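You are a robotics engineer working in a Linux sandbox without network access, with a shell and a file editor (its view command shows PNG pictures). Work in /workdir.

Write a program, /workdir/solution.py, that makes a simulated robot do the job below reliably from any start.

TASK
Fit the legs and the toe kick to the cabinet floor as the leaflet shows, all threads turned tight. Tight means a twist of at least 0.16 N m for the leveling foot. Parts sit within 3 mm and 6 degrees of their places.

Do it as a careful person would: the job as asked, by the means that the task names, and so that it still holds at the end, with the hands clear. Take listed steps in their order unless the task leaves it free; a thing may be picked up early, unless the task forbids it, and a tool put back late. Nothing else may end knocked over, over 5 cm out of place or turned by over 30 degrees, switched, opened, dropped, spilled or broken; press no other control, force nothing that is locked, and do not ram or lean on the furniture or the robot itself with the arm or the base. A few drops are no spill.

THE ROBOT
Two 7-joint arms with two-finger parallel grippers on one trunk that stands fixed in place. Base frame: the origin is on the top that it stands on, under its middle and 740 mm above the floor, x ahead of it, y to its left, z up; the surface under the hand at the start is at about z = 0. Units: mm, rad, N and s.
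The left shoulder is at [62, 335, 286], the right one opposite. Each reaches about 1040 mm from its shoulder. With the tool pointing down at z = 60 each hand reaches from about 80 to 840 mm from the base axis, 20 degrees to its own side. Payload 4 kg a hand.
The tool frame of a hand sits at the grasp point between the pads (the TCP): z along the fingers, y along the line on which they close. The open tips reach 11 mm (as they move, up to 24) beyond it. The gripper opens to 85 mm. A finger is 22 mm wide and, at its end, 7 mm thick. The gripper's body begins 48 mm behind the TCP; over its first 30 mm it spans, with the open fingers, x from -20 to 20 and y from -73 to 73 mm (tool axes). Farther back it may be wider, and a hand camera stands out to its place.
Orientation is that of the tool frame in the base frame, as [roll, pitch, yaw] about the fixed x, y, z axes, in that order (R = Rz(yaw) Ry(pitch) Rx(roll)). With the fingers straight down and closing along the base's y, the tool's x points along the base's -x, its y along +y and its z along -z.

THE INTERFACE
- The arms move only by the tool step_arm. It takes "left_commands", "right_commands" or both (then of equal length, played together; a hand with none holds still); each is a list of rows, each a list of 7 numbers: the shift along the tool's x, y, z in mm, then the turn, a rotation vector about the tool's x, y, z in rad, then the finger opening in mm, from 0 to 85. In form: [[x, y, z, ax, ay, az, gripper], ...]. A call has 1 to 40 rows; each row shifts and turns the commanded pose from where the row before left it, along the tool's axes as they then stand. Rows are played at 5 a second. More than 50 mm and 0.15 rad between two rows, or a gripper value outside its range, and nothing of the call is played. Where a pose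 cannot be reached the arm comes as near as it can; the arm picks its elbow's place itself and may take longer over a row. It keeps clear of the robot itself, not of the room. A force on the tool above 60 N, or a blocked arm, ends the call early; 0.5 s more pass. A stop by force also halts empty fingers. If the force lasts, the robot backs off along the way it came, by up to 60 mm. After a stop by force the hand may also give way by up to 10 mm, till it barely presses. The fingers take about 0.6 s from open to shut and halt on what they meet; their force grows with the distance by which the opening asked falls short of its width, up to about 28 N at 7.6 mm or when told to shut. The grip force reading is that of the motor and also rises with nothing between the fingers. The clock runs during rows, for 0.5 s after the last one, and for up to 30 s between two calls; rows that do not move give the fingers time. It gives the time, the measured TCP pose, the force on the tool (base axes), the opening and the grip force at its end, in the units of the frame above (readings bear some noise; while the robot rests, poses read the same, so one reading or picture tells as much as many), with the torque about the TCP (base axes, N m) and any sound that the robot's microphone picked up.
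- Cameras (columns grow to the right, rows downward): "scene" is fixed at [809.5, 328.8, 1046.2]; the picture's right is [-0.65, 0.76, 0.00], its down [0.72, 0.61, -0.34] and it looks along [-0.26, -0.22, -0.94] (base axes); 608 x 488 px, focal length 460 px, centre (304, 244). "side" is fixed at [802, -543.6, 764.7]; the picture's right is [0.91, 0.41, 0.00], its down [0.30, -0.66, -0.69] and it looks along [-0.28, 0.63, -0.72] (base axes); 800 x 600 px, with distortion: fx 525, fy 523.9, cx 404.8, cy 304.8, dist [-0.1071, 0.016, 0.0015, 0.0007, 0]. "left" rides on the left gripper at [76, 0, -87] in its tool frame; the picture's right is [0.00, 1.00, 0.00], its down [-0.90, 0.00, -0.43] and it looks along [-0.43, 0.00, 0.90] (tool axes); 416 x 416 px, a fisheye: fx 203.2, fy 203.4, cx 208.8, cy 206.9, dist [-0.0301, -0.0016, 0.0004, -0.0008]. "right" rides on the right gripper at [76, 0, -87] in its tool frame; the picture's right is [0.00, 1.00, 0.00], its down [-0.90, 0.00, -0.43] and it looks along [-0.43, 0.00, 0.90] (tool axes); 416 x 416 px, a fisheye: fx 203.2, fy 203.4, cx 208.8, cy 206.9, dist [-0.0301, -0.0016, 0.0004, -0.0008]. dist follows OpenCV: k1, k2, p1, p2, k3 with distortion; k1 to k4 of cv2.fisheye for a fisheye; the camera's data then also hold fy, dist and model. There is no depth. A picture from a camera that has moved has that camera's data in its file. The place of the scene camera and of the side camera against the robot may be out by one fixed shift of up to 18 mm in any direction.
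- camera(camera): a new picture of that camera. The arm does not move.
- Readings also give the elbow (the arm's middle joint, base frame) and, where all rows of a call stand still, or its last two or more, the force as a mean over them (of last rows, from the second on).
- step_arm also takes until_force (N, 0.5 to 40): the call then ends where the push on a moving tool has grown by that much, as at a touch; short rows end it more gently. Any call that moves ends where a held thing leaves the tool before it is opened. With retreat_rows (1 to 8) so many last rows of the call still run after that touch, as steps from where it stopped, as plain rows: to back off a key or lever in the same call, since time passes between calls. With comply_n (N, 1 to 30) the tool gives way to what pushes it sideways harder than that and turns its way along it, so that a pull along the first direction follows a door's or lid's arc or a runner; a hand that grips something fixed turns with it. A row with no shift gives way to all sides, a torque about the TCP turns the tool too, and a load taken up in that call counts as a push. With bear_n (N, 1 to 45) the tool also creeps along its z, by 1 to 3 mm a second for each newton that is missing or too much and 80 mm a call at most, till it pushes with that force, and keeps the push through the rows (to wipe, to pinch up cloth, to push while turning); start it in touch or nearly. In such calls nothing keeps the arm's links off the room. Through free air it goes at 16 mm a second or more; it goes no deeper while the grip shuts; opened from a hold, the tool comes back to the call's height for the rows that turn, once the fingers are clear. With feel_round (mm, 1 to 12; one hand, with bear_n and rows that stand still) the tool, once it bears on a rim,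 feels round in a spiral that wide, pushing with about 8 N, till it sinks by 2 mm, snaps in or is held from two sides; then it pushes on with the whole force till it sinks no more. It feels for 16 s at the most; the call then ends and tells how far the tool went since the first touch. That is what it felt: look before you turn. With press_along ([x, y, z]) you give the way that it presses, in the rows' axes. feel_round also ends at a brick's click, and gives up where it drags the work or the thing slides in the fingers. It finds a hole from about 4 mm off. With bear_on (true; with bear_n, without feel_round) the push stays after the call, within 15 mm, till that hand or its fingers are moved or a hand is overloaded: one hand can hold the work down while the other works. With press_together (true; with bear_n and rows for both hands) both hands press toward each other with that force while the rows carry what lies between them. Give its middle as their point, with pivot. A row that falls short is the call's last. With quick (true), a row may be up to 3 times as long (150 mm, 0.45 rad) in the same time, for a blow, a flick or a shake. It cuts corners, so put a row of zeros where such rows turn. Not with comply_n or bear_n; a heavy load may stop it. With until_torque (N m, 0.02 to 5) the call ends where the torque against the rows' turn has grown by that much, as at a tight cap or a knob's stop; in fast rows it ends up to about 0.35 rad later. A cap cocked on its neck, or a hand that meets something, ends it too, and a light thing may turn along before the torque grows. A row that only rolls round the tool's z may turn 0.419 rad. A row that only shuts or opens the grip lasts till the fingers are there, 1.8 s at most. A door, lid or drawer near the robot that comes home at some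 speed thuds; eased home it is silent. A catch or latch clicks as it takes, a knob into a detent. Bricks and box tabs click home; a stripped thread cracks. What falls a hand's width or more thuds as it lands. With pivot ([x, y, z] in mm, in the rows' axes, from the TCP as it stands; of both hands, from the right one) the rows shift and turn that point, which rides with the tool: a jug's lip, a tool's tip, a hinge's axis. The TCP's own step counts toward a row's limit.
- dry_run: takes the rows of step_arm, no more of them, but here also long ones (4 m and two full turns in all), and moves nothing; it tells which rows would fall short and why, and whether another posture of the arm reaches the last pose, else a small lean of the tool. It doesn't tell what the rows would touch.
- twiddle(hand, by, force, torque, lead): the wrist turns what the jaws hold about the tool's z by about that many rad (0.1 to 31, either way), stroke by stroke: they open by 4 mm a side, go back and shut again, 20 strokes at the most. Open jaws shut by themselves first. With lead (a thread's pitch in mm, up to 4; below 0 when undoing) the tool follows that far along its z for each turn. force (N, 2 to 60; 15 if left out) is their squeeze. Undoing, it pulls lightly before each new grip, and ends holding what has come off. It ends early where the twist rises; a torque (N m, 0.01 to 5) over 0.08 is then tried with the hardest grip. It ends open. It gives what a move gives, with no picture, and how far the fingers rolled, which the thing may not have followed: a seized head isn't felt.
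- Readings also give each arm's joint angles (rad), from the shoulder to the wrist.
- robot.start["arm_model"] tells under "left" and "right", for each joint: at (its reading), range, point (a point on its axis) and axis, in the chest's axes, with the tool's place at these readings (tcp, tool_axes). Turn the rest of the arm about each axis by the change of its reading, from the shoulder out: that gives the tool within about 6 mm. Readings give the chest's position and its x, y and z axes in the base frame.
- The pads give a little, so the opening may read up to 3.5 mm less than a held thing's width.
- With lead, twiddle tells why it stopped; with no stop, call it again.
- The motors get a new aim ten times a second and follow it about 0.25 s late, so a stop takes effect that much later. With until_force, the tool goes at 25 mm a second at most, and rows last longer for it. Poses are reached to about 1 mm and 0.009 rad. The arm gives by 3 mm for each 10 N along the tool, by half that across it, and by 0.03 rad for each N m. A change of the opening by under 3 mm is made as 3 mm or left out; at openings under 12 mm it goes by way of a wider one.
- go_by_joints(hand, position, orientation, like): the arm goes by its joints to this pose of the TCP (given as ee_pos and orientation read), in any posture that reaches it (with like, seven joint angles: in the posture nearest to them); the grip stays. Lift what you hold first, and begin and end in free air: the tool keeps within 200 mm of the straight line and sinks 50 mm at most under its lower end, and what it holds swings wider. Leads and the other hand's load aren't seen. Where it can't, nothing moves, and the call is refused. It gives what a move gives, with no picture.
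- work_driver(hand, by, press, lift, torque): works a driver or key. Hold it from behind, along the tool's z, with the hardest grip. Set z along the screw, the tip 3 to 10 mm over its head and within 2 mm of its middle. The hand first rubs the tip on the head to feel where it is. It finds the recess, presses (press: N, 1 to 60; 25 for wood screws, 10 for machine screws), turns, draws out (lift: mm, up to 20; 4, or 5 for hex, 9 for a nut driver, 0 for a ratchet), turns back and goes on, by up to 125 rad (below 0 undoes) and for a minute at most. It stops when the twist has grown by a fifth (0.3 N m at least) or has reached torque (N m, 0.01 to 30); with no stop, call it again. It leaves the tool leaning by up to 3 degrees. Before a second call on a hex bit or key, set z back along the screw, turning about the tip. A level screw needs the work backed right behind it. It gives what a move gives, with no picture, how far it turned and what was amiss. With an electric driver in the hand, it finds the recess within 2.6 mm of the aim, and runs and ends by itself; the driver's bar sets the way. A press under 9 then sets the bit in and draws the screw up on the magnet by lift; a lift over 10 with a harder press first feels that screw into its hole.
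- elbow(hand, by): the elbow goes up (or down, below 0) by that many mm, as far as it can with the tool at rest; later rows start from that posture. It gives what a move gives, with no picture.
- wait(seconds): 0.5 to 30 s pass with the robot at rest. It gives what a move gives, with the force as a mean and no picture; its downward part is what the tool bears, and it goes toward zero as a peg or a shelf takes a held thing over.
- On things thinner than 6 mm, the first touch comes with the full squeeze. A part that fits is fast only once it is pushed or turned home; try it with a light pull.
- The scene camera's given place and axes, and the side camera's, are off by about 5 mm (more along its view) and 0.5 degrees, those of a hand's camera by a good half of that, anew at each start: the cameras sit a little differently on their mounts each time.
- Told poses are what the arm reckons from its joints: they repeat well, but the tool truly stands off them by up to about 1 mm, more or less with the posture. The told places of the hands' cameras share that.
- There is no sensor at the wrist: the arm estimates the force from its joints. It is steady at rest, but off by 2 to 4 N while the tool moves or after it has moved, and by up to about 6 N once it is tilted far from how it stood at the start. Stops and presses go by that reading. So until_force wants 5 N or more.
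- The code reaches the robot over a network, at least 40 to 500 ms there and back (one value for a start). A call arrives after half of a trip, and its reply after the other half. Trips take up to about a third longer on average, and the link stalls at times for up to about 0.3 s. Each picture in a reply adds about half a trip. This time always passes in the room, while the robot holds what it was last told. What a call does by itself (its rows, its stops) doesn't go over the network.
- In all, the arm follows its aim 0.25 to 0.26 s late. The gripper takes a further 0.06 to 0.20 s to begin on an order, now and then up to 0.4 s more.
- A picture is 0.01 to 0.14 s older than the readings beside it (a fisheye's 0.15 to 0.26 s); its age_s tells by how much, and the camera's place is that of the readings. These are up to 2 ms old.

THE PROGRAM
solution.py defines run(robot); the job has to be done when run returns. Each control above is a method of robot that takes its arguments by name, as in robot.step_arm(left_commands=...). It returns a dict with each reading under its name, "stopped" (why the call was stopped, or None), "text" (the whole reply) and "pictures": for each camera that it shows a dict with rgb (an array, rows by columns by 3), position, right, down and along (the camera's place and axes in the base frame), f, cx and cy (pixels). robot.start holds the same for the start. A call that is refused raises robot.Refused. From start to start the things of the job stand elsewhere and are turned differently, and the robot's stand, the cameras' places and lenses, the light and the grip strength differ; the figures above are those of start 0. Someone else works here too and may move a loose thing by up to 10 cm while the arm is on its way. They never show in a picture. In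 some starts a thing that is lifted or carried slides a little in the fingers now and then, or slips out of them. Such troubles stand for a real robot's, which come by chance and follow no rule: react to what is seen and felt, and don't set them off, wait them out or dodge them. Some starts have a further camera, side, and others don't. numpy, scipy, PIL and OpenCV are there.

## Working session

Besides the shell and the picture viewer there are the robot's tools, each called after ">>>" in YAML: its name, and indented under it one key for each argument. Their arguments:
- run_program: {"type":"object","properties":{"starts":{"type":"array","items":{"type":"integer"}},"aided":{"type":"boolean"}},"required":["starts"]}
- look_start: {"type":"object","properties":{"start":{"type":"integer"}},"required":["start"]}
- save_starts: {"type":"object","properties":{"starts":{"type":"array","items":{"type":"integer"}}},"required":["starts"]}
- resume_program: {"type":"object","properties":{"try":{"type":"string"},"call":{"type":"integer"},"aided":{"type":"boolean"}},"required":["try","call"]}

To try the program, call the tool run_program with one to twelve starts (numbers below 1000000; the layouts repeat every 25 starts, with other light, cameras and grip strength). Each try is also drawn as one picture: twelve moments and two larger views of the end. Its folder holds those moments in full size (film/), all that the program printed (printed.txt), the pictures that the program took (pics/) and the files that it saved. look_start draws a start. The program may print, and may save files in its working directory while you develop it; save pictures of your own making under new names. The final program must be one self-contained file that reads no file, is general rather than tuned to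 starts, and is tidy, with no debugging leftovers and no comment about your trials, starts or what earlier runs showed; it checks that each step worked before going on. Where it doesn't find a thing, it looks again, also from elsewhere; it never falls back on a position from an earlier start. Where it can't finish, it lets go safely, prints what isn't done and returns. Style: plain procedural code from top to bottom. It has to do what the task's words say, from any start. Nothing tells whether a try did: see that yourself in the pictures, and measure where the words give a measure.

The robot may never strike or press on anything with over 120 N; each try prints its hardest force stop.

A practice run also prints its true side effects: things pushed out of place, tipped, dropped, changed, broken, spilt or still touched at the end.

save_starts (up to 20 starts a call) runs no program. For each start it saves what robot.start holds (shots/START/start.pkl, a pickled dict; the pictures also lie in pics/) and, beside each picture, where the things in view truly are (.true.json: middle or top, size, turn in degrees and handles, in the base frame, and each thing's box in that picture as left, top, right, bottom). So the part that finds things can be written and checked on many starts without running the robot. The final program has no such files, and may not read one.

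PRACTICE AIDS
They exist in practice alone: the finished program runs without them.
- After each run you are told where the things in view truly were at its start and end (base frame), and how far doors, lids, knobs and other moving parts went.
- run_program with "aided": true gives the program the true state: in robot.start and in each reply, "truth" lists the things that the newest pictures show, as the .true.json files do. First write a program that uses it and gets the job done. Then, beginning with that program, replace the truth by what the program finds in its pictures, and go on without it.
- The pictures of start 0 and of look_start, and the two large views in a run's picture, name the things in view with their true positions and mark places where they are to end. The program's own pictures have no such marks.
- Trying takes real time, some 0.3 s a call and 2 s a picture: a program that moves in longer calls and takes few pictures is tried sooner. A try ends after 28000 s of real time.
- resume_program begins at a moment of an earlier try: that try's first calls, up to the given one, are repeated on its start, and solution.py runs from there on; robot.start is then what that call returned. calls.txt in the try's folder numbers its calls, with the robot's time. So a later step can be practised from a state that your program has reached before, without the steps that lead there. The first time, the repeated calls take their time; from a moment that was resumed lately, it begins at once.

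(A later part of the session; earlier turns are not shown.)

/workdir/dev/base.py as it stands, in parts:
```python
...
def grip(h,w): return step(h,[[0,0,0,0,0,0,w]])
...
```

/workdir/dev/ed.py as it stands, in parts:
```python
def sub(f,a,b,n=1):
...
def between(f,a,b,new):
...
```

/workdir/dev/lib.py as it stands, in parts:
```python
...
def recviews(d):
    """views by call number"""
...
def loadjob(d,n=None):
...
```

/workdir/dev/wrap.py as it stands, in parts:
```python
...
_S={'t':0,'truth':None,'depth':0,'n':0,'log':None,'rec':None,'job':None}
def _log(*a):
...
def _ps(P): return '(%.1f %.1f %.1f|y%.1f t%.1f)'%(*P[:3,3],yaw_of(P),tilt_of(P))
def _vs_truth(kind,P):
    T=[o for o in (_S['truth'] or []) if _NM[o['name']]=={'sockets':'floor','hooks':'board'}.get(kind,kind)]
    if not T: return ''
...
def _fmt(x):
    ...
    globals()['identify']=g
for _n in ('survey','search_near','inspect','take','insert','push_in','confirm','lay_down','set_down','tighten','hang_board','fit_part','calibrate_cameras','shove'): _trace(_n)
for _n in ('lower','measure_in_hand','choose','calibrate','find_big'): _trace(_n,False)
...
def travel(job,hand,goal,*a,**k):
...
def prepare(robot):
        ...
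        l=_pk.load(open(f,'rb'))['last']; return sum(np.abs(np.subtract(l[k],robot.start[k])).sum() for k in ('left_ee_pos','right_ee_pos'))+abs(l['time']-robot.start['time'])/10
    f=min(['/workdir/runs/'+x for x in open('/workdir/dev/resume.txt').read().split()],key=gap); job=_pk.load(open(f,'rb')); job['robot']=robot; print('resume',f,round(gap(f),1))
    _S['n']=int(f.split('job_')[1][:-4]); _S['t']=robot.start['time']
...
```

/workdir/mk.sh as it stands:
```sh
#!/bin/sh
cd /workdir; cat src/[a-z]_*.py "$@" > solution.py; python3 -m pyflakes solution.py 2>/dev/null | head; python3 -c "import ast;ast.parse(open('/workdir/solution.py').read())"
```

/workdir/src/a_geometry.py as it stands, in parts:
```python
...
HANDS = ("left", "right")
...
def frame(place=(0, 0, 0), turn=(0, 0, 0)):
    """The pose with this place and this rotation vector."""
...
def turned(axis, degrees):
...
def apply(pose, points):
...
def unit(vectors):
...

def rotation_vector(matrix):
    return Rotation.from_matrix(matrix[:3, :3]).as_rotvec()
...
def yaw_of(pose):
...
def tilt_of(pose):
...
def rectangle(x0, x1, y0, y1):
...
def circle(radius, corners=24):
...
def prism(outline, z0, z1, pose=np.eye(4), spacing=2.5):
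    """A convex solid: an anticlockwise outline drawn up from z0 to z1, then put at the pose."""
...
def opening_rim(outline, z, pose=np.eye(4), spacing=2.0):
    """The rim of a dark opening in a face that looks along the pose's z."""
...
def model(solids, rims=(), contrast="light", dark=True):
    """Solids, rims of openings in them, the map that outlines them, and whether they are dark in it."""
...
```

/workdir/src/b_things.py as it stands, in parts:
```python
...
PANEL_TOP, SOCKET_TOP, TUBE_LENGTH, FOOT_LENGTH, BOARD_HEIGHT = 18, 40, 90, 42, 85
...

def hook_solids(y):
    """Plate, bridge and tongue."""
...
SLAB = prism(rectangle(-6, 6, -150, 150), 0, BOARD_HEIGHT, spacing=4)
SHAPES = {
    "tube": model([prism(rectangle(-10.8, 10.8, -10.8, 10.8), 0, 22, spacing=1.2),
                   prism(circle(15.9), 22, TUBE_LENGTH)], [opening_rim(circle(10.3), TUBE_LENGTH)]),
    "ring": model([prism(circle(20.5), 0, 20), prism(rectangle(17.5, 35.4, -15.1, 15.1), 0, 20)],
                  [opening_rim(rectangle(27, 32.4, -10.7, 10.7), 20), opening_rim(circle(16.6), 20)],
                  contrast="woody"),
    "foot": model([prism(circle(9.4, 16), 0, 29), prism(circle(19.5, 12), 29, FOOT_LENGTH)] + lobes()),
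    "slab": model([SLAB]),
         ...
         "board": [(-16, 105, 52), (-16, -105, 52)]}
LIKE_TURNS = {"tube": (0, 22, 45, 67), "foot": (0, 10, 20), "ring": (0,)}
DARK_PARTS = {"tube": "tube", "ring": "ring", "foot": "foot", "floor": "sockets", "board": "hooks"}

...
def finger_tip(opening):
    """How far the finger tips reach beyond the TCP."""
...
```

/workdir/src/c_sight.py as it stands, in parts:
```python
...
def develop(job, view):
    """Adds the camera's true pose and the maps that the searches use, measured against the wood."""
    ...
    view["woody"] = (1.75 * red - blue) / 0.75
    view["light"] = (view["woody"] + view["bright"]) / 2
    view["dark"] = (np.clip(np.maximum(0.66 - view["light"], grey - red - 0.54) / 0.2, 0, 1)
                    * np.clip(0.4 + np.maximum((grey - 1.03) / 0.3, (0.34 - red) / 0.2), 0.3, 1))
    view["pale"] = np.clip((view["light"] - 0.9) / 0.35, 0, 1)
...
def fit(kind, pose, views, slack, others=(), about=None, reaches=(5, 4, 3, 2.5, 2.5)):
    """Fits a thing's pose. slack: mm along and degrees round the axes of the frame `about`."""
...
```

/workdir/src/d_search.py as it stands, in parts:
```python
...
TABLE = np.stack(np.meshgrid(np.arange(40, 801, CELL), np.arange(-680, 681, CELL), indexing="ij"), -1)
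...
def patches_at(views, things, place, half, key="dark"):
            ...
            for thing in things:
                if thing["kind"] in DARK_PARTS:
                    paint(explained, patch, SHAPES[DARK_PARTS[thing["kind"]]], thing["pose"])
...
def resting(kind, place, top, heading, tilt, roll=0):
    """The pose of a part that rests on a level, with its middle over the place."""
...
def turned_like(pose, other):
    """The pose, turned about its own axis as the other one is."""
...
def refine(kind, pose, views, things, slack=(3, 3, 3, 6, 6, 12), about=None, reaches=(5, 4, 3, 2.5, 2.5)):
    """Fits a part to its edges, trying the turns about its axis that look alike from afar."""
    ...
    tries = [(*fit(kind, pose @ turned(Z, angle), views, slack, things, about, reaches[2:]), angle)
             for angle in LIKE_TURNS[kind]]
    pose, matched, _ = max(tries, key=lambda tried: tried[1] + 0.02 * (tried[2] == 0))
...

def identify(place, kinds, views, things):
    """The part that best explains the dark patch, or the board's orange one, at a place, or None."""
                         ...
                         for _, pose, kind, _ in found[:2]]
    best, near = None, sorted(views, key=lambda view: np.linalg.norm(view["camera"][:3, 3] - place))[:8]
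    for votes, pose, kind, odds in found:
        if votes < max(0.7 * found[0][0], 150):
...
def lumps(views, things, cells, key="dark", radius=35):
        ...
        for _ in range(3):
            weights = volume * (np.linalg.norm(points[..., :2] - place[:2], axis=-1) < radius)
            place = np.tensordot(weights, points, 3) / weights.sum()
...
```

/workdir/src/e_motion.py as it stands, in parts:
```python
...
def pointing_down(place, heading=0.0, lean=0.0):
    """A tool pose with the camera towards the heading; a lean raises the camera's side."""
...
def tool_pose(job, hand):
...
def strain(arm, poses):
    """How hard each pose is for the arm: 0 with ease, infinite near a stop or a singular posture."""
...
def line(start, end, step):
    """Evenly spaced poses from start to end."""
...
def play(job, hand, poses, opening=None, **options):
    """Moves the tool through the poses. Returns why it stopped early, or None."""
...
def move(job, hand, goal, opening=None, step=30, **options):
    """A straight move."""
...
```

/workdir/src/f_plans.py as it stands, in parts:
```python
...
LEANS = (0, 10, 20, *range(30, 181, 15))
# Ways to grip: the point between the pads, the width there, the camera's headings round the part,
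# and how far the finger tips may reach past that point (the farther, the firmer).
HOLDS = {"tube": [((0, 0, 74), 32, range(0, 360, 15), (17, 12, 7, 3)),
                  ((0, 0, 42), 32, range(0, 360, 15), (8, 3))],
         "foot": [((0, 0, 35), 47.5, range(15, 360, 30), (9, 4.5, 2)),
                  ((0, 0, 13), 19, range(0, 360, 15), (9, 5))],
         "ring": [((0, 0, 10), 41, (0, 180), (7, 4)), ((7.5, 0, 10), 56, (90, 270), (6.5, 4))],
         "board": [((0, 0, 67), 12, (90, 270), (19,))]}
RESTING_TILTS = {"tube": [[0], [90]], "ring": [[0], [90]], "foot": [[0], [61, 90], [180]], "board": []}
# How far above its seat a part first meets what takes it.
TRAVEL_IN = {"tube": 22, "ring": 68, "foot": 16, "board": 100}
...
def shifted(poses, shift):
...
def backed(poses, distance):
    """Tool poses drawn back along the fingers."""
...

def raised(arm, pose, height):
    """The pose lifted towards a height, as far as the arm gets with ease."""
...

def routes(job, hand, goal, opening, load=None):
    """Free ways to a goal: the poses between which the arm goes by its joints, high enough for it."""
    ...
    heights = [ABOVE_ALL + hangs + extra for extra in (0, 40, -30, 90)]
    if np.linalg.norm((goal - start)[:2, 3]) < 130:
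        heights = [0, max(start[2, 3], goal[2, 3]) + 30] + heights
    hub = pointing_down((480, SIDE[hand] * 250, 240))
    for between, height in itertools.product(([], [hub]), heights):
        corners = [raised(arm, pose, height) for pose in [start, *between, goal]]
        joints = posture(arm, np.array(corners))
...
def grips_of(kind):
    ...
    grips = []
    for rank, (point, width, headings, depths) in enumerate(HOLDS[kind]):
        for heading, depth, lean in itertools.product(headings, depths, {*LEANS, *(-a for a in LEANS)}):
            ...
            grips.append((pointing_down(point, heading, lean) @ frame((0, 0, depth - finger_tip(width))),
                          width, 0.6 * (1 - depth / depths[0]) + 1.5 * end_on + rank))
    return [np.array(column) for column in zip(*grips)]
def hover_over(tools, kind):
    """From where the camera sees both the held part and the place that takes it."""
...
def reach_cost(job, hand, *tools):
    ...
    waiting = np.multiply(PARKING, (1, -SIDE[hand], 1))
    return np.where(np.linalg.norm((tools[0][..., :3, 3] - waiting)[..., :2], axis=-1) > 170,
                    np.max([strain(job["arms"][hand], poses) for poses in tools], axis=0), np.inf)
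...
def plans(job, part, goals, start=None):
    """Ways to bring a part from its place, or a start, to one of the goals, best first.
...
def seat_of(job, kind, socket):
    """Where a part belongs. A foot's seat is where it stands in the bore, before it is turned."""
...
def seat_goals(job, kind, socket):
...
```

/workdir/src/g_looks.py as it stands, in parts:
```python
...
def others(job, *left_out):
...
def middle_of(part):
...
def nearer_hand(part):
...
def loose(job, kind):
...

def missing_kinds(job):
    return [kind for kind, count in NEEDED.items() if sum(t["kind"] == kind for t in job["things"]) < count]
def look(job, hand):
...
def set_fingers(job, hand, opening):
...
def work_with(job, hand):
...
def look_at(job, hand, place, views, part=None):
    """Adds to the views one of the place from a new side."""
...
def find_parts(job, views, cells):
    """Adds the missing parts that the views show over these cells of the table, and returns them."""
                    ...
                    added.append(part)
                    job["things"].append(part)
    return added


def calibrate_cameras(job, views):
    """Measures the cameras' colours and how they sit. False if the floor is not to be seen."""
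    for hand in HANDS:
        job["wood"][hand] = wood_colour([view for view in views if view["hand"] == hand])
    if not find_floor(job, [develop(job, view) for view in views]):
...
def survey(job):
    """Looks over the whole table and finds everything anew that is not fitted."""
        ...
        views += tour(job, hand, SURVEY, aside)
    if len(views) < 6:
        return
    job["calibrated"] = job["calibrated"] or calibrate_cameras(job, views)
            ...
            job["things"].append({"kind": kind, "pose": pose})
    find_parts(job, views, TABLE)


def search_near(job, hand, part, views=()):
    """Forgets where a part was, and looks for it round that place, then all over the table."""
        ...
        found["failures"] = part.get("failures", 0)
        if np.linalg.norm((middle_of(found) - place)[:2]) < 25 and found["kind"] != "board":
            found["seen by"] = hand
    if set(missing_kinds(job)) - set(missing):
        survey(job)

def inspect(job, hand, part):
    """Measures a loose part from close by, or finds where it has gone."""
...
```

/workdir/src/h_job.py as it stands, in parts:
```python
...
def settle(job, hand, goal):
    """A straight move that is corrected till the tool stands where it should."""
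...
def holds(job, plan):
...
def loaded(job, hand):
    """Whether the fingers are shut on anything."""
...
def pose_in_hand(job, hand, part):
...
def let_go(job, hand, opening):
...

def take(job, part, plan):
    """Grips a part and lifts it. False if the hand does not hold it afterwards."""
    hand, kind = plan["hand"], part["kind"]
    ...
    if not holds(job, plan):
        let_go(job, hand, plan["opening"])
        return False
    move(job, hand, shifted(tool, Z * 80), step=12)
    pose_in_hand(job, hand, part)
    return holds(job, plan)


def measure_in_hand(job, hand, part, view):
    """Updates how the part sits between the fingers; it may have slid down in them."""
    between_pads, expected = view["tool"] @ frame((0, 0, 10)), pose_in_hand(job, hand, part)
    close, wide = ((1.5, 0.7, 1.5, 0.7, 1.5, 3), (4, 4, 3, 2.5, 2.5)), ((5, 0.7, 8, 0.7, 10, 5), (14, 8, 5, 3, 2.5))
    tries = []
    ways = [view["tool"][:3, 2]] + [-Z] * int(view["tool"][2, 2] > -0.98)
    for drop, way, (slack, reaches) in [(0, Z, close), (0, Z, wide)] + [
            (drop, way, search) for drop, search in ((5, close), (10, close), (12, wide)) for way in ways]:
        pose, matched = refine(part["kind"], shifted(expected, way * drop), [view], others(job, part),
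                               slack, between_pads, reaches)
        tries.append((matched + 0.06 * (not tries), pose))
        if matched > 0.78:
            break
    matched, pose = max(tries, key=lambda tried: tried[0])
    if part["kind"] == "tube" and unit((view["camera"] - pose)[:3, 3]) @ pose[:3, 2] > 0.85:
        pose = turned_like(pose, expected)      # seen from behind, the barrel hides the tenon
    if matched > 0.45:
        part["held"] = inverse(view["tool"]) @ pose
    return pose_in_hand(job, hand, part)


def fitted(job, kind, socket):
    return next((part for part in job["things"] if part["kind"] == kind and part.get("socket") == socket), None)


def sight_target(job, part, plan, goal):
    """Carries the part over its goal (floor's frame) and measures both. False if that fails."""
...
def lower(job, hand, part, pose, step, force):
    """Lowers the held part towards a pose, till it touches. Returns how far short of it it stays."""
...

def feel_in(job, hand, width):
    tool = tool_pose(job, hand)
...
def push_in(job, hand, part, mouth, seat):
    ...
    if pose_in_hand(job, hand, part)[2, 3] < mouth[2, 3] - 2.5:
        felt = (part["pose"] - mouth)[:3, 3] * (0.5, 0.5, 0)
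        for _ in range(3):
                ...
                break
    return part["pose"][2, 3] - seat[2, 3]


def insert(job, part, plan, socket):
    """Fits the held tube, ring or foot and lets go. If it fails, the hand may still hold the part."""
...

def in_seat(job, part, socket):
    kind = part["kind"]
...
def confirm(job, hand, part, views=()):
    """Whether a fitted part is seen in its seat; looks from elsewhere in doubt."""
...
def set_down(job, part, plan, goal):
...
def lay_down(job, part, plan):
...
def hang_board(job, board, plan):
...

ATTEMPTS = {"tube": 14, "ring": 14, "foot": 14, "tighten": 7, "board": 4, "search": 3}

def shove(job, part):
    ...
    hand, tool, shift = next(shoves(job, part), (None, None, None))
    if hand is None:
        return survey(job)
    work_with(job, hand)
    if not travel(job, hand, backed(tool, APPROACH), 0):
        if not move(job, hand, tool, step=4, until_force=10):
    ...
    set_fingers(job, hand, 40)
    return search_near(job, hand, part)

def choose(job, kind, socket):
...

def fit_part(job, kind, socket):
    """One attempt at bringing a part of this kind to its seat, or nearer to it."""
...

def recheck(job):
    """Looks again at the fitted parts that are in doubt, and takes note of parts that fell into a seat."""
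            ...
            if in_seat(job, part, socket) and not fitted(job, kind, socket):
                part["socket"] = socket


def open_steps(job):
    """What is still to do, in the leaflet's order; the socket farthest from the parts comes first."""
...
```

```bash
cd /workdir/dev; cat > /tmp/e3.py <<'E'
import sys; sys.path.insert(0,'/workdir/dev')
from ed import *
# held ring
sub('b_things.py','''def hook_solids(y):''','''def ring_wall():
    """Twelve pieces that leave the bore open."""
    arc = circle(1)[:3]
    return [prism(np.vstack([20.5 * arc, 16.8 * arc[[2, 0]]]), 0, 20, turned(Z, angle))
            for angle in range(0, 360, 30)]


def hook_solids(y):''')
sub('b_things.py','''SHAPES = {
''','''LUG, SLOT_RIM = prism(rectangle(17.5, 35.4, -15.1, 15.1), 0, 20), opening_rim(rectangle(27, 32.4, -10.7, 10.7), 20)
SHAPES = {
''')
between('b_things.py','''    "ring": model([prism(circle(20.5)''','''    "foot": model(''','''    "ring": model([prism(circle(20.5), 0, 20), LUG], [SLOT_RIM, opening_rim(circle(16.6), 20)], "woody"),
    "held ring": model(ring_wall() + [LUG], [SLOT_RIM], "backdrop"),
''')
sub('b_things.py','''LIKE_TURNS = {"tube": (0, 22, 45, 67), "foot": (0, 10, 20), "ring": (0,)}
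''','''LIKE_TURNS = {"tube": (0, 22, 45, 67), "foot": (0, 10, 20)}
# The heights and headings at which a part can sit round or in a fitted tube.
ON_LEG = {"ring": ((43, 60, 80, 100), range(0, 360, 15)), "foot": ((92,), (0, 10, 20))}
''')
sub('c_sight.py','''    view["light"] = (view["woody"] + view["bright"]) / 2
''','''    view["light"] = (view["woody"] + view["bright"]) / 2
    view["backdrop"] = view["woody"] + 1.5 * np.clip(view["bright"] - 1.1, 0, 1)
''')
sub('d_search.py','for angle in LIKE_TURNS[kind]]','for angle in LIKE_TURNS.get(kind, [0])]')
sub('d_search.py','''    best, near = None, sorted(views, key=lambda view: np.linalg.norm(view["camera"][:3, 3] - place))[:8]
''','''    best, near = None, nearest(views, place, 8)
''')
sub('d_search.py','''def identify(''','''def nearest(views, place, count):
    return sorted(views, key=lambda view: np.linalg.norm(view["camera"][:3, 3] - place))[:count]


def find_on_leg(kind, tube, views, things):
    """The ring round a fitted tube, or the foot in it, if the views show one."""
    place = tube["pose"][:3, 3]
    if any(thing["kind"] == kind and np.linalg.norm(thing["pose"][:2, 3] - place[:2]) < 10 for thing in things):
        return None
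    tries = [fit(kind, frame((*place[:2], height)) @ turned(Z, heading), nearest(views, place, 4),
                 (1.5, 1.5, 6, 5, 5, 8), things, reaches=(6, 4, 2.5))
             for height, heading in itertools.product(*ON_LEG[kind])]
    pose, matched = max(tries, key=lambda tried: tried[1])
    return {"kind": kind, "pose": pose} if matched > 0.47 else None


def identify(''')
sub('g_looks.py','''                    job["things"].append(part)
    return added
''','''                    job["things"].append(part)
    for kind, tube in itertools.product(ON_LEG, [fitted(job, "tube", socket) for socket in range(4)]):
        part = tube and kind in missing_kinds(job) and find_on_leg(kind, tube, views, job["things"])
        if part:
            added.append(part)
            job["things"].append(part)
    return added
''')
sub('h_job.py','''def fitted(job, kind, socket):
    return next((part for part in job["things"] if part["kind"] == kind and part.get("socket") == socket), None)


''','')
sub('g_looks.py','''def missing_kinds(job):''','''def fitted(job, kind, socket):
    return next((part for part in job["things"] if part["kind"] == kind and part.get("socket") == socket), None)


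def missing_kinds(job):''')
sub('g_looks.py','''    if len(views) < 6:
''','''    if any(sum(view["hand"] == hand for view in views) < 4 for hand in HANDS):
''')
# stretch
between('f_plans.py','def raised(','def routes(','''def raised(arm, pose, height, slope=0.3):
    """The pose lifted towards a height, as far as the arm gets with ease. A stretched arm gets
    higher if it also comes nearer, with this slope."""
    inward = unit((arm["shoulder"] - pose[:3, 3]) * (1, 1, 0))
    poses = np.array([shifted(pose, up * way) for up in np.linspace(0, max(0, height - pose[2, 3]), 8)
                      for way in (Z + slope * inward, Z)])
    return poses[max([0, *np.nonzero(np.isfinite(strain(arm, poses)))[0]])]


''')
sub('f_plans.py','''    for between, height in itertools.product(([], [hub]), heights):
        corners = [raised(arm, pose, height) for pose in [start, *between, goal]]''','''    for between, slope, height in itertools.product(([], [hub]), (0, 0.3), heights):
        corners = [raised(arm, pose, height, slope) for pose in [start, *between, goal]]''')
# holds
between('f_plans.py','# Ways to grip:','RESTING_TILTS','''# Ways to grip: the point between the pads, the width there, the camera's headings round the part,
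# how far the finger tips may reach past that point (the farther, the firmer), and a cost.
HOLDS = {"tube": [((0, 0, 74), 32, range(0, 360, 15), (17, 12, 7, 3), 0),
                  ((0, 0, 42), 32, range(0, 360, 15), (8, 3), 1.5)],
         "foot": [((0, 0, 35), 47.5, range(15, 360, 30), (9, 4.5, 2), 0),
                  ((0, 0, 13), 19, range(0, 360, 15), (9, 5), 1)],
         "ring": [((0, 0, 10), 41, (0, 180), (7, 4), 0), ((7.5, 0, 10), 56, (90, 270), (6.5, 4), 1),
                  ((39, 0, 14), 30, (0, 180), (4,), 7)],
         "board": [((0, 0, 67), 12, (90, 270), (19,), 0)]}
''')
sub('f_plans.py','for rank, (point, width, headings, depths) in enumerate(HOLDS[kind]):','for point, width, headings, depths, cost in HOLDS[kind]:')
sub('f_plans.py','1.5 * end_on + rank))','1.5 * end_on + cost))')
# grip / take
sub('h_job.py','''def take(job, part, plan):
    """Grips a part and lifts it. False if the hand does not hold it afterwards."""''','''def grip(job, part, plan):
    """Looks at a part once more and shuts the fingers on it. False if they do not hold it."""''')
sub('h_job.py','''        let_go(job, hand, plan["opening"])
        return False
    move(job, hand, shifted(tool, Z * 80), step=12)
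    pose_in_hand(job, hand, part)
    return holds(job, plan)
''','''        let_go(job, hand, plan["opening"])
        return False
    return True


def take(job, part, plan):
    """Grips a part and lifts it. False if the hand does not hold it afterwards."""
    if not grip(job, part, plan):
        return False
    move(job, plan["hand"], shifted(tool_pose(job, plan["hand"]), Z * 80), step=12)
    pose_in_hand(job, plan["hand"], part)
    return holds(job, plan)
''')
between('h_job.py','def measure_in_hand(','def sight_target(','''def measure_in_hand(job, hand, part, view):
    """Updates how the part sits between the fingers; it may have slid or tipped in them."""
    between_pads, expected = view["tool"] @ frame((0, 0, 10)), pose_in_hand(job, hand, part)
    close = (1.5, 0.7, 1.5, 0.7, 1.5, 3), between_pads, (4, 4, 3, 2.5, 2.5)
    wide = (5, 0.7, 8, 0.7, 10, 5), between_pads, (14, 8, 5, 3, 2.5)
    ways = [view["tool"][:3, 2]] + [-Z] * int(view["tool"][2, 2] > -0.98)
    guesses = [(expected, close), (expected, wide)]
    guesses += [(shifted(expected, way * drop), search)
                for drop, search in ((5, close), (10, close), (12, wide)) for way in ways]
    guesses += [(between_pads @ turned(Y, tip) @ inverse(between_pads) @ expected, wide) for tip in (16, -16)]
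    tries = []
    for guess, search in guesses:
        pose, matched = refine("held ring" if part["kind"] == "ring" else part["kind"], guess, [view],
                               others(job, part), *search)
        tries.append((matched + 0.06 * (not tries), pose))
        if matched > 0.75:
            break
    matched, pose = max(tries, key=lambda tried: tried[0])
    if part["kind"] == "tube" and unit((view["camera"] - pose)[:3, 3]) @ pose[:3, 2] > 0.85:
        pose = turned_like(pose, expected)      # seen from behind, the barrel hides the tenon
    if matched > 0.45:
        part["held"] = inverse(view["tool"]) @ pose
    return pose_in_hand(job, hand, part)


''')
between('h_job.py','def feel_in(','''        felt = (part''','''def find_mouth(job, hand, part, mouth):
    """Leads the held part into the mouth of its place. Returns whether it has gone in.

    Rubbing round would tip a ring in the fingers and rock a tube, so rings and feet dab round first.
    """
    for count in range(9 if part["kind"] in ("ring", "foot") else 1):
        aim = shifted(mouth, apply(turned(Z, 137.5 * count), 1.1 * np.sqrt(count) * X))
        if settle(job, hand, shifted(aim, Z * 5) @ inverse(part["held"])):
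            return False
        if lower(job, hand, part, shifted(aim, -Z * 9), 2, 6) < (3.5 if part["kind"] == "tube" else 5):
            return True
    if part["kind"] != "ring":
        tool = tool_pose(job, hand)
        play(job, hand, [tool] * 10, bear_n=10, feel_round=3, press_along=(-tool[2, :3]).tolist())
    return pose_in_hand(job, hand, part)[2, 3] < mouth[2, 3] - 2.5


def push_in(job, hand, part, mouth, seat):
    """Pushes the held part through the mouth of its place. Returns how far over its seat it ends."""
    if find_mouth(job, hand, part, mouth):
''')
sub('h_job.py','''                break
    return part["pose"][2, 3] - seat[2, 3]
''','''                break
    return pose_in_hand(job, hand, part)[2, 3] - seat[2, 3]
''')
sub('h_job.py','''def in_seat(job, part, socket):''','''def round_its_tube(job, ring, socket):
    """Whether a ring is well down its tube, and can be turned home there."""
    offset = inverse(seat_of(job, "ring", socket)) @ ring["pose"]
    return np.linalg.norm(offset[:2, 3]) < 6 and offset[2, 3] < 45 and abs(yaw_of(offset)) < 70


def turn_home(job, ring, plan, socket):
    """Turns the gripped ring round its tube till the lug is over its place, pushes it down and lets go."""
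    hand, seat = plan["hand"], seat_of(job, "ring", socket)
    seat[:2, 3] = pose_in_hand(job, hand, ring)[:2, 3]
    over = shifted(seat, Z * max(8, ring["pose"][2, 3] - SOCKET_TOP))
    play(job, hand, [pose @ inverse(ring["held"]) for pose in line(ring["pose"], over, 2)], until_force=12)
    lower(job, hand, ring, shifted(seat, -Z * 2), 2, 8)
    ring["pose"], ring["socket"] = seat, socket
    let_go(job, hand, plan["release"])
    return True


def in_seat(job, part, socket):''')
between('h_job.py','def fit_part(','def recheck(','''def bring(job, part, plan, socket):
    """Brings a part to its seat and lets go. If it fails, the hand may still hold the part."""
    if part["kind"] == "board":
        return take(job, part, plan) and hang_board(job, part, plan)
    if part["kind"] == "ring" and round_its_tube(job, part, socket):
        return grip(job, part, plan) and turn_home(job, part, plan, socket)
    return take(job, part, plan) and insert(job, part, plan, socket)


def rings_seated(job, hand):
    """Measures the rings, which the work on the feet may have shaken out of their seats."""
    rings = [fitted(job, "ring", socket) for socket in (0, 1)]
    for ring in rings:
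        ring["doubted"] = not confirm(job, hand, ring) and not ring.pop("rechecked", False)
    return not any(ring["doubted"] for ring in rings)


def fit_part(job, kind, socket):
    """One attempt at bringing a part of this kind to its seat, or nearer to it."""
    for _ in range(4):
        part, plan, direct = choose(job, kind, socket)
        hand = plan["hand"] if plan else nearer_hand(part)
        if part.get("seen by") == hand:
            break
        inspect(job, hand, part)
        if not loose(job, kind):
            return
    else:
        return
    if plan is None:
        shove(job, part)
        return
    origin = part["pose"]
    work_with(job, hand)
    if kind == "board" and not rings_seated(job, hand):
        return
    if direct and bring(job, part, plan, socket):
        if confirm(job, hand, part, [look(job, hand)]):
            return
        del part["socket"]
    if direct or not (take(job, part, plan) and lay_down(job, part, plan)):
        part["failures"] = part.get("failures", 0) + 1
    if loaded(job, hand):
        set_down(job, part, plan, origin)
    elif job["opening"][hand] == 0:
        let_go(job, hand, plan["release"])
    inspect(job, hand, part)


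''')
sub('h_job.py','''                part["socket"] = socket


def open_steps''','''                part["socket"], part["rechecked"] = socket, True


def open_steps''')
sub('h_job.py','"board": 4, "search": 3}','"board": 7, "search": 3}')
sub('h_job.py','''    if hand is None:
        return survey(job)
''','''    if hand is None:
        survey(job)
        return
''')
sub('h_job.py','    return search_near(job, hand, part)','    search_near(job, hand, part)')
E
python3 /tmp/e3.py; sed -i "s/'calibrate_cameras','shove')/'calibrate_cameras','shove','turn_home','find_on_leg')/; s/{'sockets':'floor','hooks':'board'}/{'sockets':'floor','hooks':'board','held ring':'ring'}/g" wrap.py; cd ..; ./mk.sh dev/wrap.py; cd dev; cat > t30.py <<'E'
from lib import *
def test(d,nj,calls,kinds=('ring',),drop=()):
    V=recviews(d); job=loadjob(d,nj); vs=[develop(job,V[i]) for i in V if calls[0]<=i<=calls[1]]
    things=[t for t in job['things'] if (t['kind'],t.get('socket')) not in drop and not (t['kind'] in kinds and 'socket' not in t)]
    for kind in kinds:
      for so in range(4):
        tube=fitted(job,'tube',so); t=time.time(); R=[]
        g=globals(); f0=g['fit']
        def spy(*a,**k): r=f0(*a,**k); R.append(r); return r
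        g['fit']=spy; p=find_on_leg(kind,tube,vs,things); g['fit']=f0
        if R: P,m=max(R,key=lambda r:r[1]); print(d,len(vs),kind,so,'m%.2f'%m,P[:3,3].round(),round(yaw_of(P)),round(tilt_of(P)),bool(p),'%.0fs'%(time.time()-t))
print(sorted(int(f.split('job_')[1][:-4]) for f in glob.glob('/workdir/runs/023_start44/job_*.pkl')))
test('023_start44',309,(266,274))
test('023_start44',309,(275,309),('ring','foot'))
test('023_start49',439,(440,487),('ring','foot'),[('ring',0),('ring',1),('foot',1)])
job=loadjob('023_start26',276); print([c[:3,3] for c in next(routes(job,'left',pointing_down((480,420,290)),85))])
E
python3 t30.py
```

```text
[64, 90, 117, 143, 170, 194, 223, 309, 344]Traceback (most recent call last):
  File "/workdir/dev/t30.py", line 15, in <module>
    test('023_start49',439,(440,487),('ring','foot'),[('ring',0),('ring',1),('foot',1)])
    ~~~~^^^^^^^^^^^^^^^^^^^^^^^^^^^^^^^^^^^^^^^^^^^^^^^^^^^^^^^^^^^^^^^^^^^^^^^^^^^^^^^^
  File "/workdir/dev/t30.py", line 3, in test
    V=recviews(d); job=loadjob(d,nj); vs=[develop(job,V[i]) for i in V if calls[0]<=i<=calls[1]]
                       ~~~~~~~^^^^^^
  File "/workdir/dev/lib.py", line 51, in loadjob
    f=sorted(glob.glob(f'/workdir/runs/*{d}*/job_{n or "*"}.pkl'),key=lambda f:int(f.split('job_')[1][:-4]))[-1]
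      ~~~~~~~~~~~~~~~~~~~~~~~~~~~~~~~~~~~~~~~~~~~~~~~~~~~~~~~~~~~~~~~~~~~~~~~~~~~~~~~~~~~~~~~~~~~~~~~~~~~~~~^^^^
IndexError: list index out of range
```

```bash
cd /workdir/dev; sed -i "s/g=globals()/import lib; g=vars(lib)/; s/test('023_start49',439/test('023_start49',405/" t30.py; python3 t30.py
```

```text
[64, 90, 117, 143, 170, 194, 223, 309, 344]
023_start44 5 ring 0 m0.45 [574. 125.  49.] 64 3 False 7s
023_start44 5 ring 1 m0.30 [574. -86. 100.] 29 2 False 6s
023_start44 5 ring 2 m0.00 [428. 125.  43.] 0 0 False 7s
023_start44 5 ring 3 m0.30 [428. -86.  42.] -124 4 False 6s
023_start44 16 ring 0 m0.24 [573. 124.  83.] 103 3 False 6s
023_start44 16 ring 1 m0.62 [572. -86. 100.] 0 16 True 5s
023_start44 16 ring 2 m0.26 [428. 123.  80.] 94 7 False 5s
023_start44 16 ring 3 m0.26 [429. -83.  81.] -104 11 False 5s
023_start44 16 foot 0 m0.09 [573. 125.  94.] 9 3 False 0s
023_start44 16 foot 1 m0.16 [573. -86.  87.] 25 3 False 0s
023_start44 16 foot 2 m0.06 [428. 125.  91.] 0 3 False 0s
023_start44 16 foot 3 m0.04 [429. -85.  89.] 20 4 False 0s
023_start49 22 ring 0 m0.48 [562. 112.  43.] 15 4 True 6s
023_start49 22 ring 1 m0.46 [546. -99.  39.] -8 5 False 5s
023_start49 22 ring 2 m0.20 [418. 125.  87.] -132 4 False 6s
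023_start49 22 ring 3 m0.20 [401. -86. 100.] -44 4 False 7s
023_start49 22 foot 1 m0.81 [545. -98.  81.] 21 1 True 0s
023_start49 22 foot 2 m0.11 [418. 124.  93.] -1 0 False 0s
[array([ 549.38, -134.92,  180.  ]), array([480., 420., 290.])]
```

```bash
cd /workdir/dev; cat > /tmp/e4.py <<'E'
import sys; sys.path.insert(0,'/workdir/dev')
from ed import *
between('b_things.py','# The heights and headings at which','DARK_PARTS','''# How a part can sit round or in a fitted tube: its heights and tilts, and the headings that differ.
ON_LEG = {"ring": ([(43, 0), (60, 0), (80, 0), (100, 0), (100, 16), (100, -16)], range(0, 360, 15)),
          "foot": ([(92, 0)], (0, 10, 20))}
''')
between('d_search.py','def nearest(','def identify(','''def identify_on_leg(kind, tube, views, things):
    """The ring round a fitted tube, or the foot in it, if close views show one."""
    tries = [fit(kind, frame((*tube["pose"][:2, 3], height)) @ turned(Z, heading) @ turned(Y, tilt), views,
                 (1.5, 1.5, 6, 5, 5, 8), things, reaches=(8, 5, 3, 2.5))
             for (height, tilt), heading in itertools.product(*ON_LEG[kind])]
    pose, matched = max(tries, key=lambda tried: tried[1])
    return {"kind": kind, "pose": pose} if matched > 0.45 else None


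''')
sub('d_search.py','nearest(views, place, 8)','sorted(views, key=lambda view: np.linalg.norm(view["camera"][:3, 3] - place))[:8]')
between('g_looks.py','    for kind, tube in itertools.product(ON_LEG','def calibrate_cameras','''    return added


def search_legs(job, place=(0, 0, 0), radius=np.inf):
    """Looks for missing rings and feet on the fitted tubes near a place."""
    for kind, tube in itertools.product(ON_LEG, [fitted(job, "tube", socket) for socket in range(4)]):
        if not tube or kind not in missing_kinds(job) or apart(middle_of(tube), place) > radius:
            continue
        if all(apart(middle_of(tube), middle_of(thing)) > 15 for thing in job["things"] if thing["kind"] == kind):
            hand, views = nearer_hand(tube), []
            work_with(job, hand)
            for _ in range(3):
                views = look_at(job, hand, middle_of(tube), views, tube)
            part = views and identify_on_leg(kind, tube, views, job["things"])
            if part:
                job["things"].append({**part, "seen by": hand})


''')
sub('a_geometry.py','''def rotation_vector(''','''def apart(first, second):
    """The level distance between two places."""
    return np.linalg.norm(np.subtract(first, second)[..., :2], axis=-1)


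def rotation_vector(''')
sub('g_looks.py','''    find_parts(job, views, TABLE)
''','''    find_parts(job, views, TABLE)
    search_legs(job)
''')
sub('g_looks.py','''    if set(missing_kinds(job)) - set(missing):
''','''    search_legs(job, place, 70)
    if set(missing_kinds(job)) - set(missing):
''')
sub('g_looks.py','np.linalg.norm((middle_of(found) - place)[:2]) < 25','apart(middle_of(found), place) < 25')
sub('f_plans.py','np.linalg.norm((goal - start)[:2, 3]) < 130','apart(goal[:3, 3], start[:3, 3]) < 130')
sub('f_plans.py','np.linalg.norm((tools[0][..., :3, 3] - waiting)[..., :2], axis=-1) > 170','apart(tools[0][..., :3, 3], waiting) > 170')
sub('d_search.py','(np.linalg.norm(points[..., :2] - place[:2], axis=-1) < radius)','(apart(points, place) < radius)')
E
python3 /tmp/e4.py; sed -i "s/'find_on_leg')/'search_legs')/" wrap.py; cat >> wrap.py <<'E'
def _traceleg():
    f=identify_on_leg
    def g(kind,tube,*a):
        _S['infit']=_S.get('infit',0)+1; R=[]; f0=globals()['fit']
        def spy(*a,**k): r=f0(*a,**k); R.append(r); return r
        globals()['fit']=spy
        try: r=f(kind,tube,*a)
        finally: _S['infit']-=1; globals()['fit']=f0
        P,m=max(R,key=lambda r:r[1]); _log('on_leg',kind,tube['socket'],_ps(P),'m%.2f'%m,_vs_truth(kind,P)); return r
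    globals()['identify_on_leg']=g
_traceleg()
E
cat > t30.py <<'E'
from lib import *
import lib
def test(d,nj,calls,kind,so,drop=()):
    V=recviews(d); job=loadjob(d,nj); vs=[develop(job,V[i]) for i in V if calls[0]<=i<=calls[1]]
    things=[t for t in job['things'] if (t['kind'],t.get('socket')) not in drop and not (t['kind']==kind and 'socket' not in t)]
    tube=fitted(job,'tube',so); t=time.time(); R=[]; g=vars(lib); f0=g['fit']
    def spy(*a,**k): r=f0(*a,**k); R.append(r); return r
    g['fit']=spy; p=identify_on_leg(kind,tube,vs,things); g['fit']=f0
    P,m=max(R,key=lambda r:r[1]); print(d,len(vs),kind,so,'m%.2f'%m,P[:3,3].round(),round(yaw_of(P)),round(tilt_of(P)),bool(p),'%.0fs'%(time.time()-t))
test('023_start44',309,(268,274),'ring',1)
test('023_start44',309,(268,274),'foot',1)
test('023_start44',309,(215,221),'ring',1)
test('023_start44',309,(336,344),'ring',1)
E
python3 t30.py
```

```text
023_start44 4 ring 1 m0.87 [573. -85. 101.] -1 20 True 13s
023_start44 4 foot 1 m0.12 [573. -87.  90.] -3 2 False 0s
023_start44 3 ring 1 m0.24 [574. -87.  80.] 180 6 False 10s
023_start44 5 ring 1 m0.71 [574. -84.  60.] 1 0 True 17s
```

```bash
cd /workdir/dev; cat > drop.py <<'E'

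# practice only: sets up mishaps to exercise the recovery
import re as _re
_m=_re.search(r'start(\d+)',_os.getcwd()); _N=int(_m[1]) if _m else 0
_SETS=[{'wall':1,'twist':1,'foot':[(1,'lift')]},{'ring':[(0,'hover')],'pop':1,'foot':[(2,'hover')]},{'foot':[(0,'transit'),(3,'transit')],'ring':[(1,'lift')],'pop':1},{'board':[(0,'lift')],'tube':[(3,'hover')],'twist':1}]
_D={'count':{}}
def _set(job):
    if 'set' not in _D:
        n=_N if _m else int(abs(job['floor']['pose'][0,3]*1000))
        _D['set']=dict(_SETS[n%4]); _D['rng']=np.random.default_rng(n); _log('SET',n%4,_os.getcwd())
    return _D['set']
_take0=take
def take(job,part,plan):
    S=_set(job); r=_take0(job,part,plan); k=part['kind']; h=plan['hand']; rng=_D['rng']
    if not r: return r
    n=_D['count'][k]=_D['count'].get(k,-1)+1
    mode=dict(S.get(k,[])).get(n)
    if not mode: return r
    if mode!='lift':
        goal=hover_over(plan['goal']@inverse(part['held']),k)
        if mode=='transit':
            s=rng.uniform(0.3,0.8); goal[:2,3]=goal[:2,3]*s+(1-s)*tool_pose(job,h)[:2,3]; goal[2,3]=220
        travel(job,h,goal,load=part)
    pose_in_hand(job,h,part); _log('DROP',k,mode,_ps(part['pose']))
    set_fingers(job,h,plan['width']+8); set_fingers(job,h,0)
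    return False
_push0=push_in
def push_in(job,hand,part,mouth,seat):
    if part['kind']=='ring' and _set(job).pop('twist',0):
        _log('DROP twist'); return _push0(job,hand,part,mouth@turned(Z,-22),seat@turned(Z,-22))
    return _push0(job,hand,part,mouth,seat)
_fit_part0=fit_part
def fit_part(job,kind,socket):
    S=_set(job)
    if kind=='board' and S.pop('pop',0):
        so=int(_D['rng'].integers(2)); ring=fitted(job,'ring',so); P=ring['pose']; plan=next(plans(job,ring,seat_goals(job,'ring',so)),None); _log('DROP pop',so,_fmt(plan))
        if plan:
            h=plan['hand']; work_with(job,h); confirm(job,h,ring)
            if grip(job,ring,plan):
                up=shifted(ring['pose'],Z*9); play(job,h,[p@inverse(ring['held']) for p in line(ring['pose'],up,3)+line(up,up@turned(Z,22),3)]); let_go(job,h,plan['release'])
    if kind=='tube' and S.pop('wall',0):
        st=[t for t in job['things'] if t['kind']=='stand'][0]; c=st['pose'][:3,3]; ax=max(st['pose'][:3,:2].T.tolist()+(-st['pose'][:3,:2].T).tolist(),key=lambda a:-a[1]); ax=np.array(ax)
        hd=np.degrees(np.arctan2(ax[1],ax[0])); goals=[(resting('tube',c+ax*140+np.cross(Z,ax)*o,0,hd+e,90,r),1) for e in (0,180) for r in range(0,360,90) for o in (0,-40,40)]
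        for p in loose(job,'tube'):
            if p['pose'][2,3]>2.5: continue
            inspect(job,'right',p); plan=next(plans(job,p,goals),None)
            if plan and plan['hand']=='right' and take(job,p,plan) and lay_down(job,p,plan):
                inspect(job,'right',p); m=middle_of(p); tool=pointing_down((*(m+ax*32)[:2],10+finger_tip(0)),hd+90)
                tool=min([tool,tool@turned(Z,180)],key=lambda t:strain(job['arms']['right'],t)); gap=(m-c)@ax-116
                if not travel(job,'right',backed(tool,60),0):
                    move(job,'right',tool,step=6); move(job,'right',shifted(tool,-ax*(gap+8)),step=2,until_force=8); move(job,'right',tool,step=6); move(job,'right',backed(tool,60),40)
                _log('DROP wall'); search_near(job,'right',p); break
    return _fit_part0(job,kind,socket)
E
cd /workdir; ./mk.sh dev/wrap.py dev/drop.py
```

```text
(no output)
```

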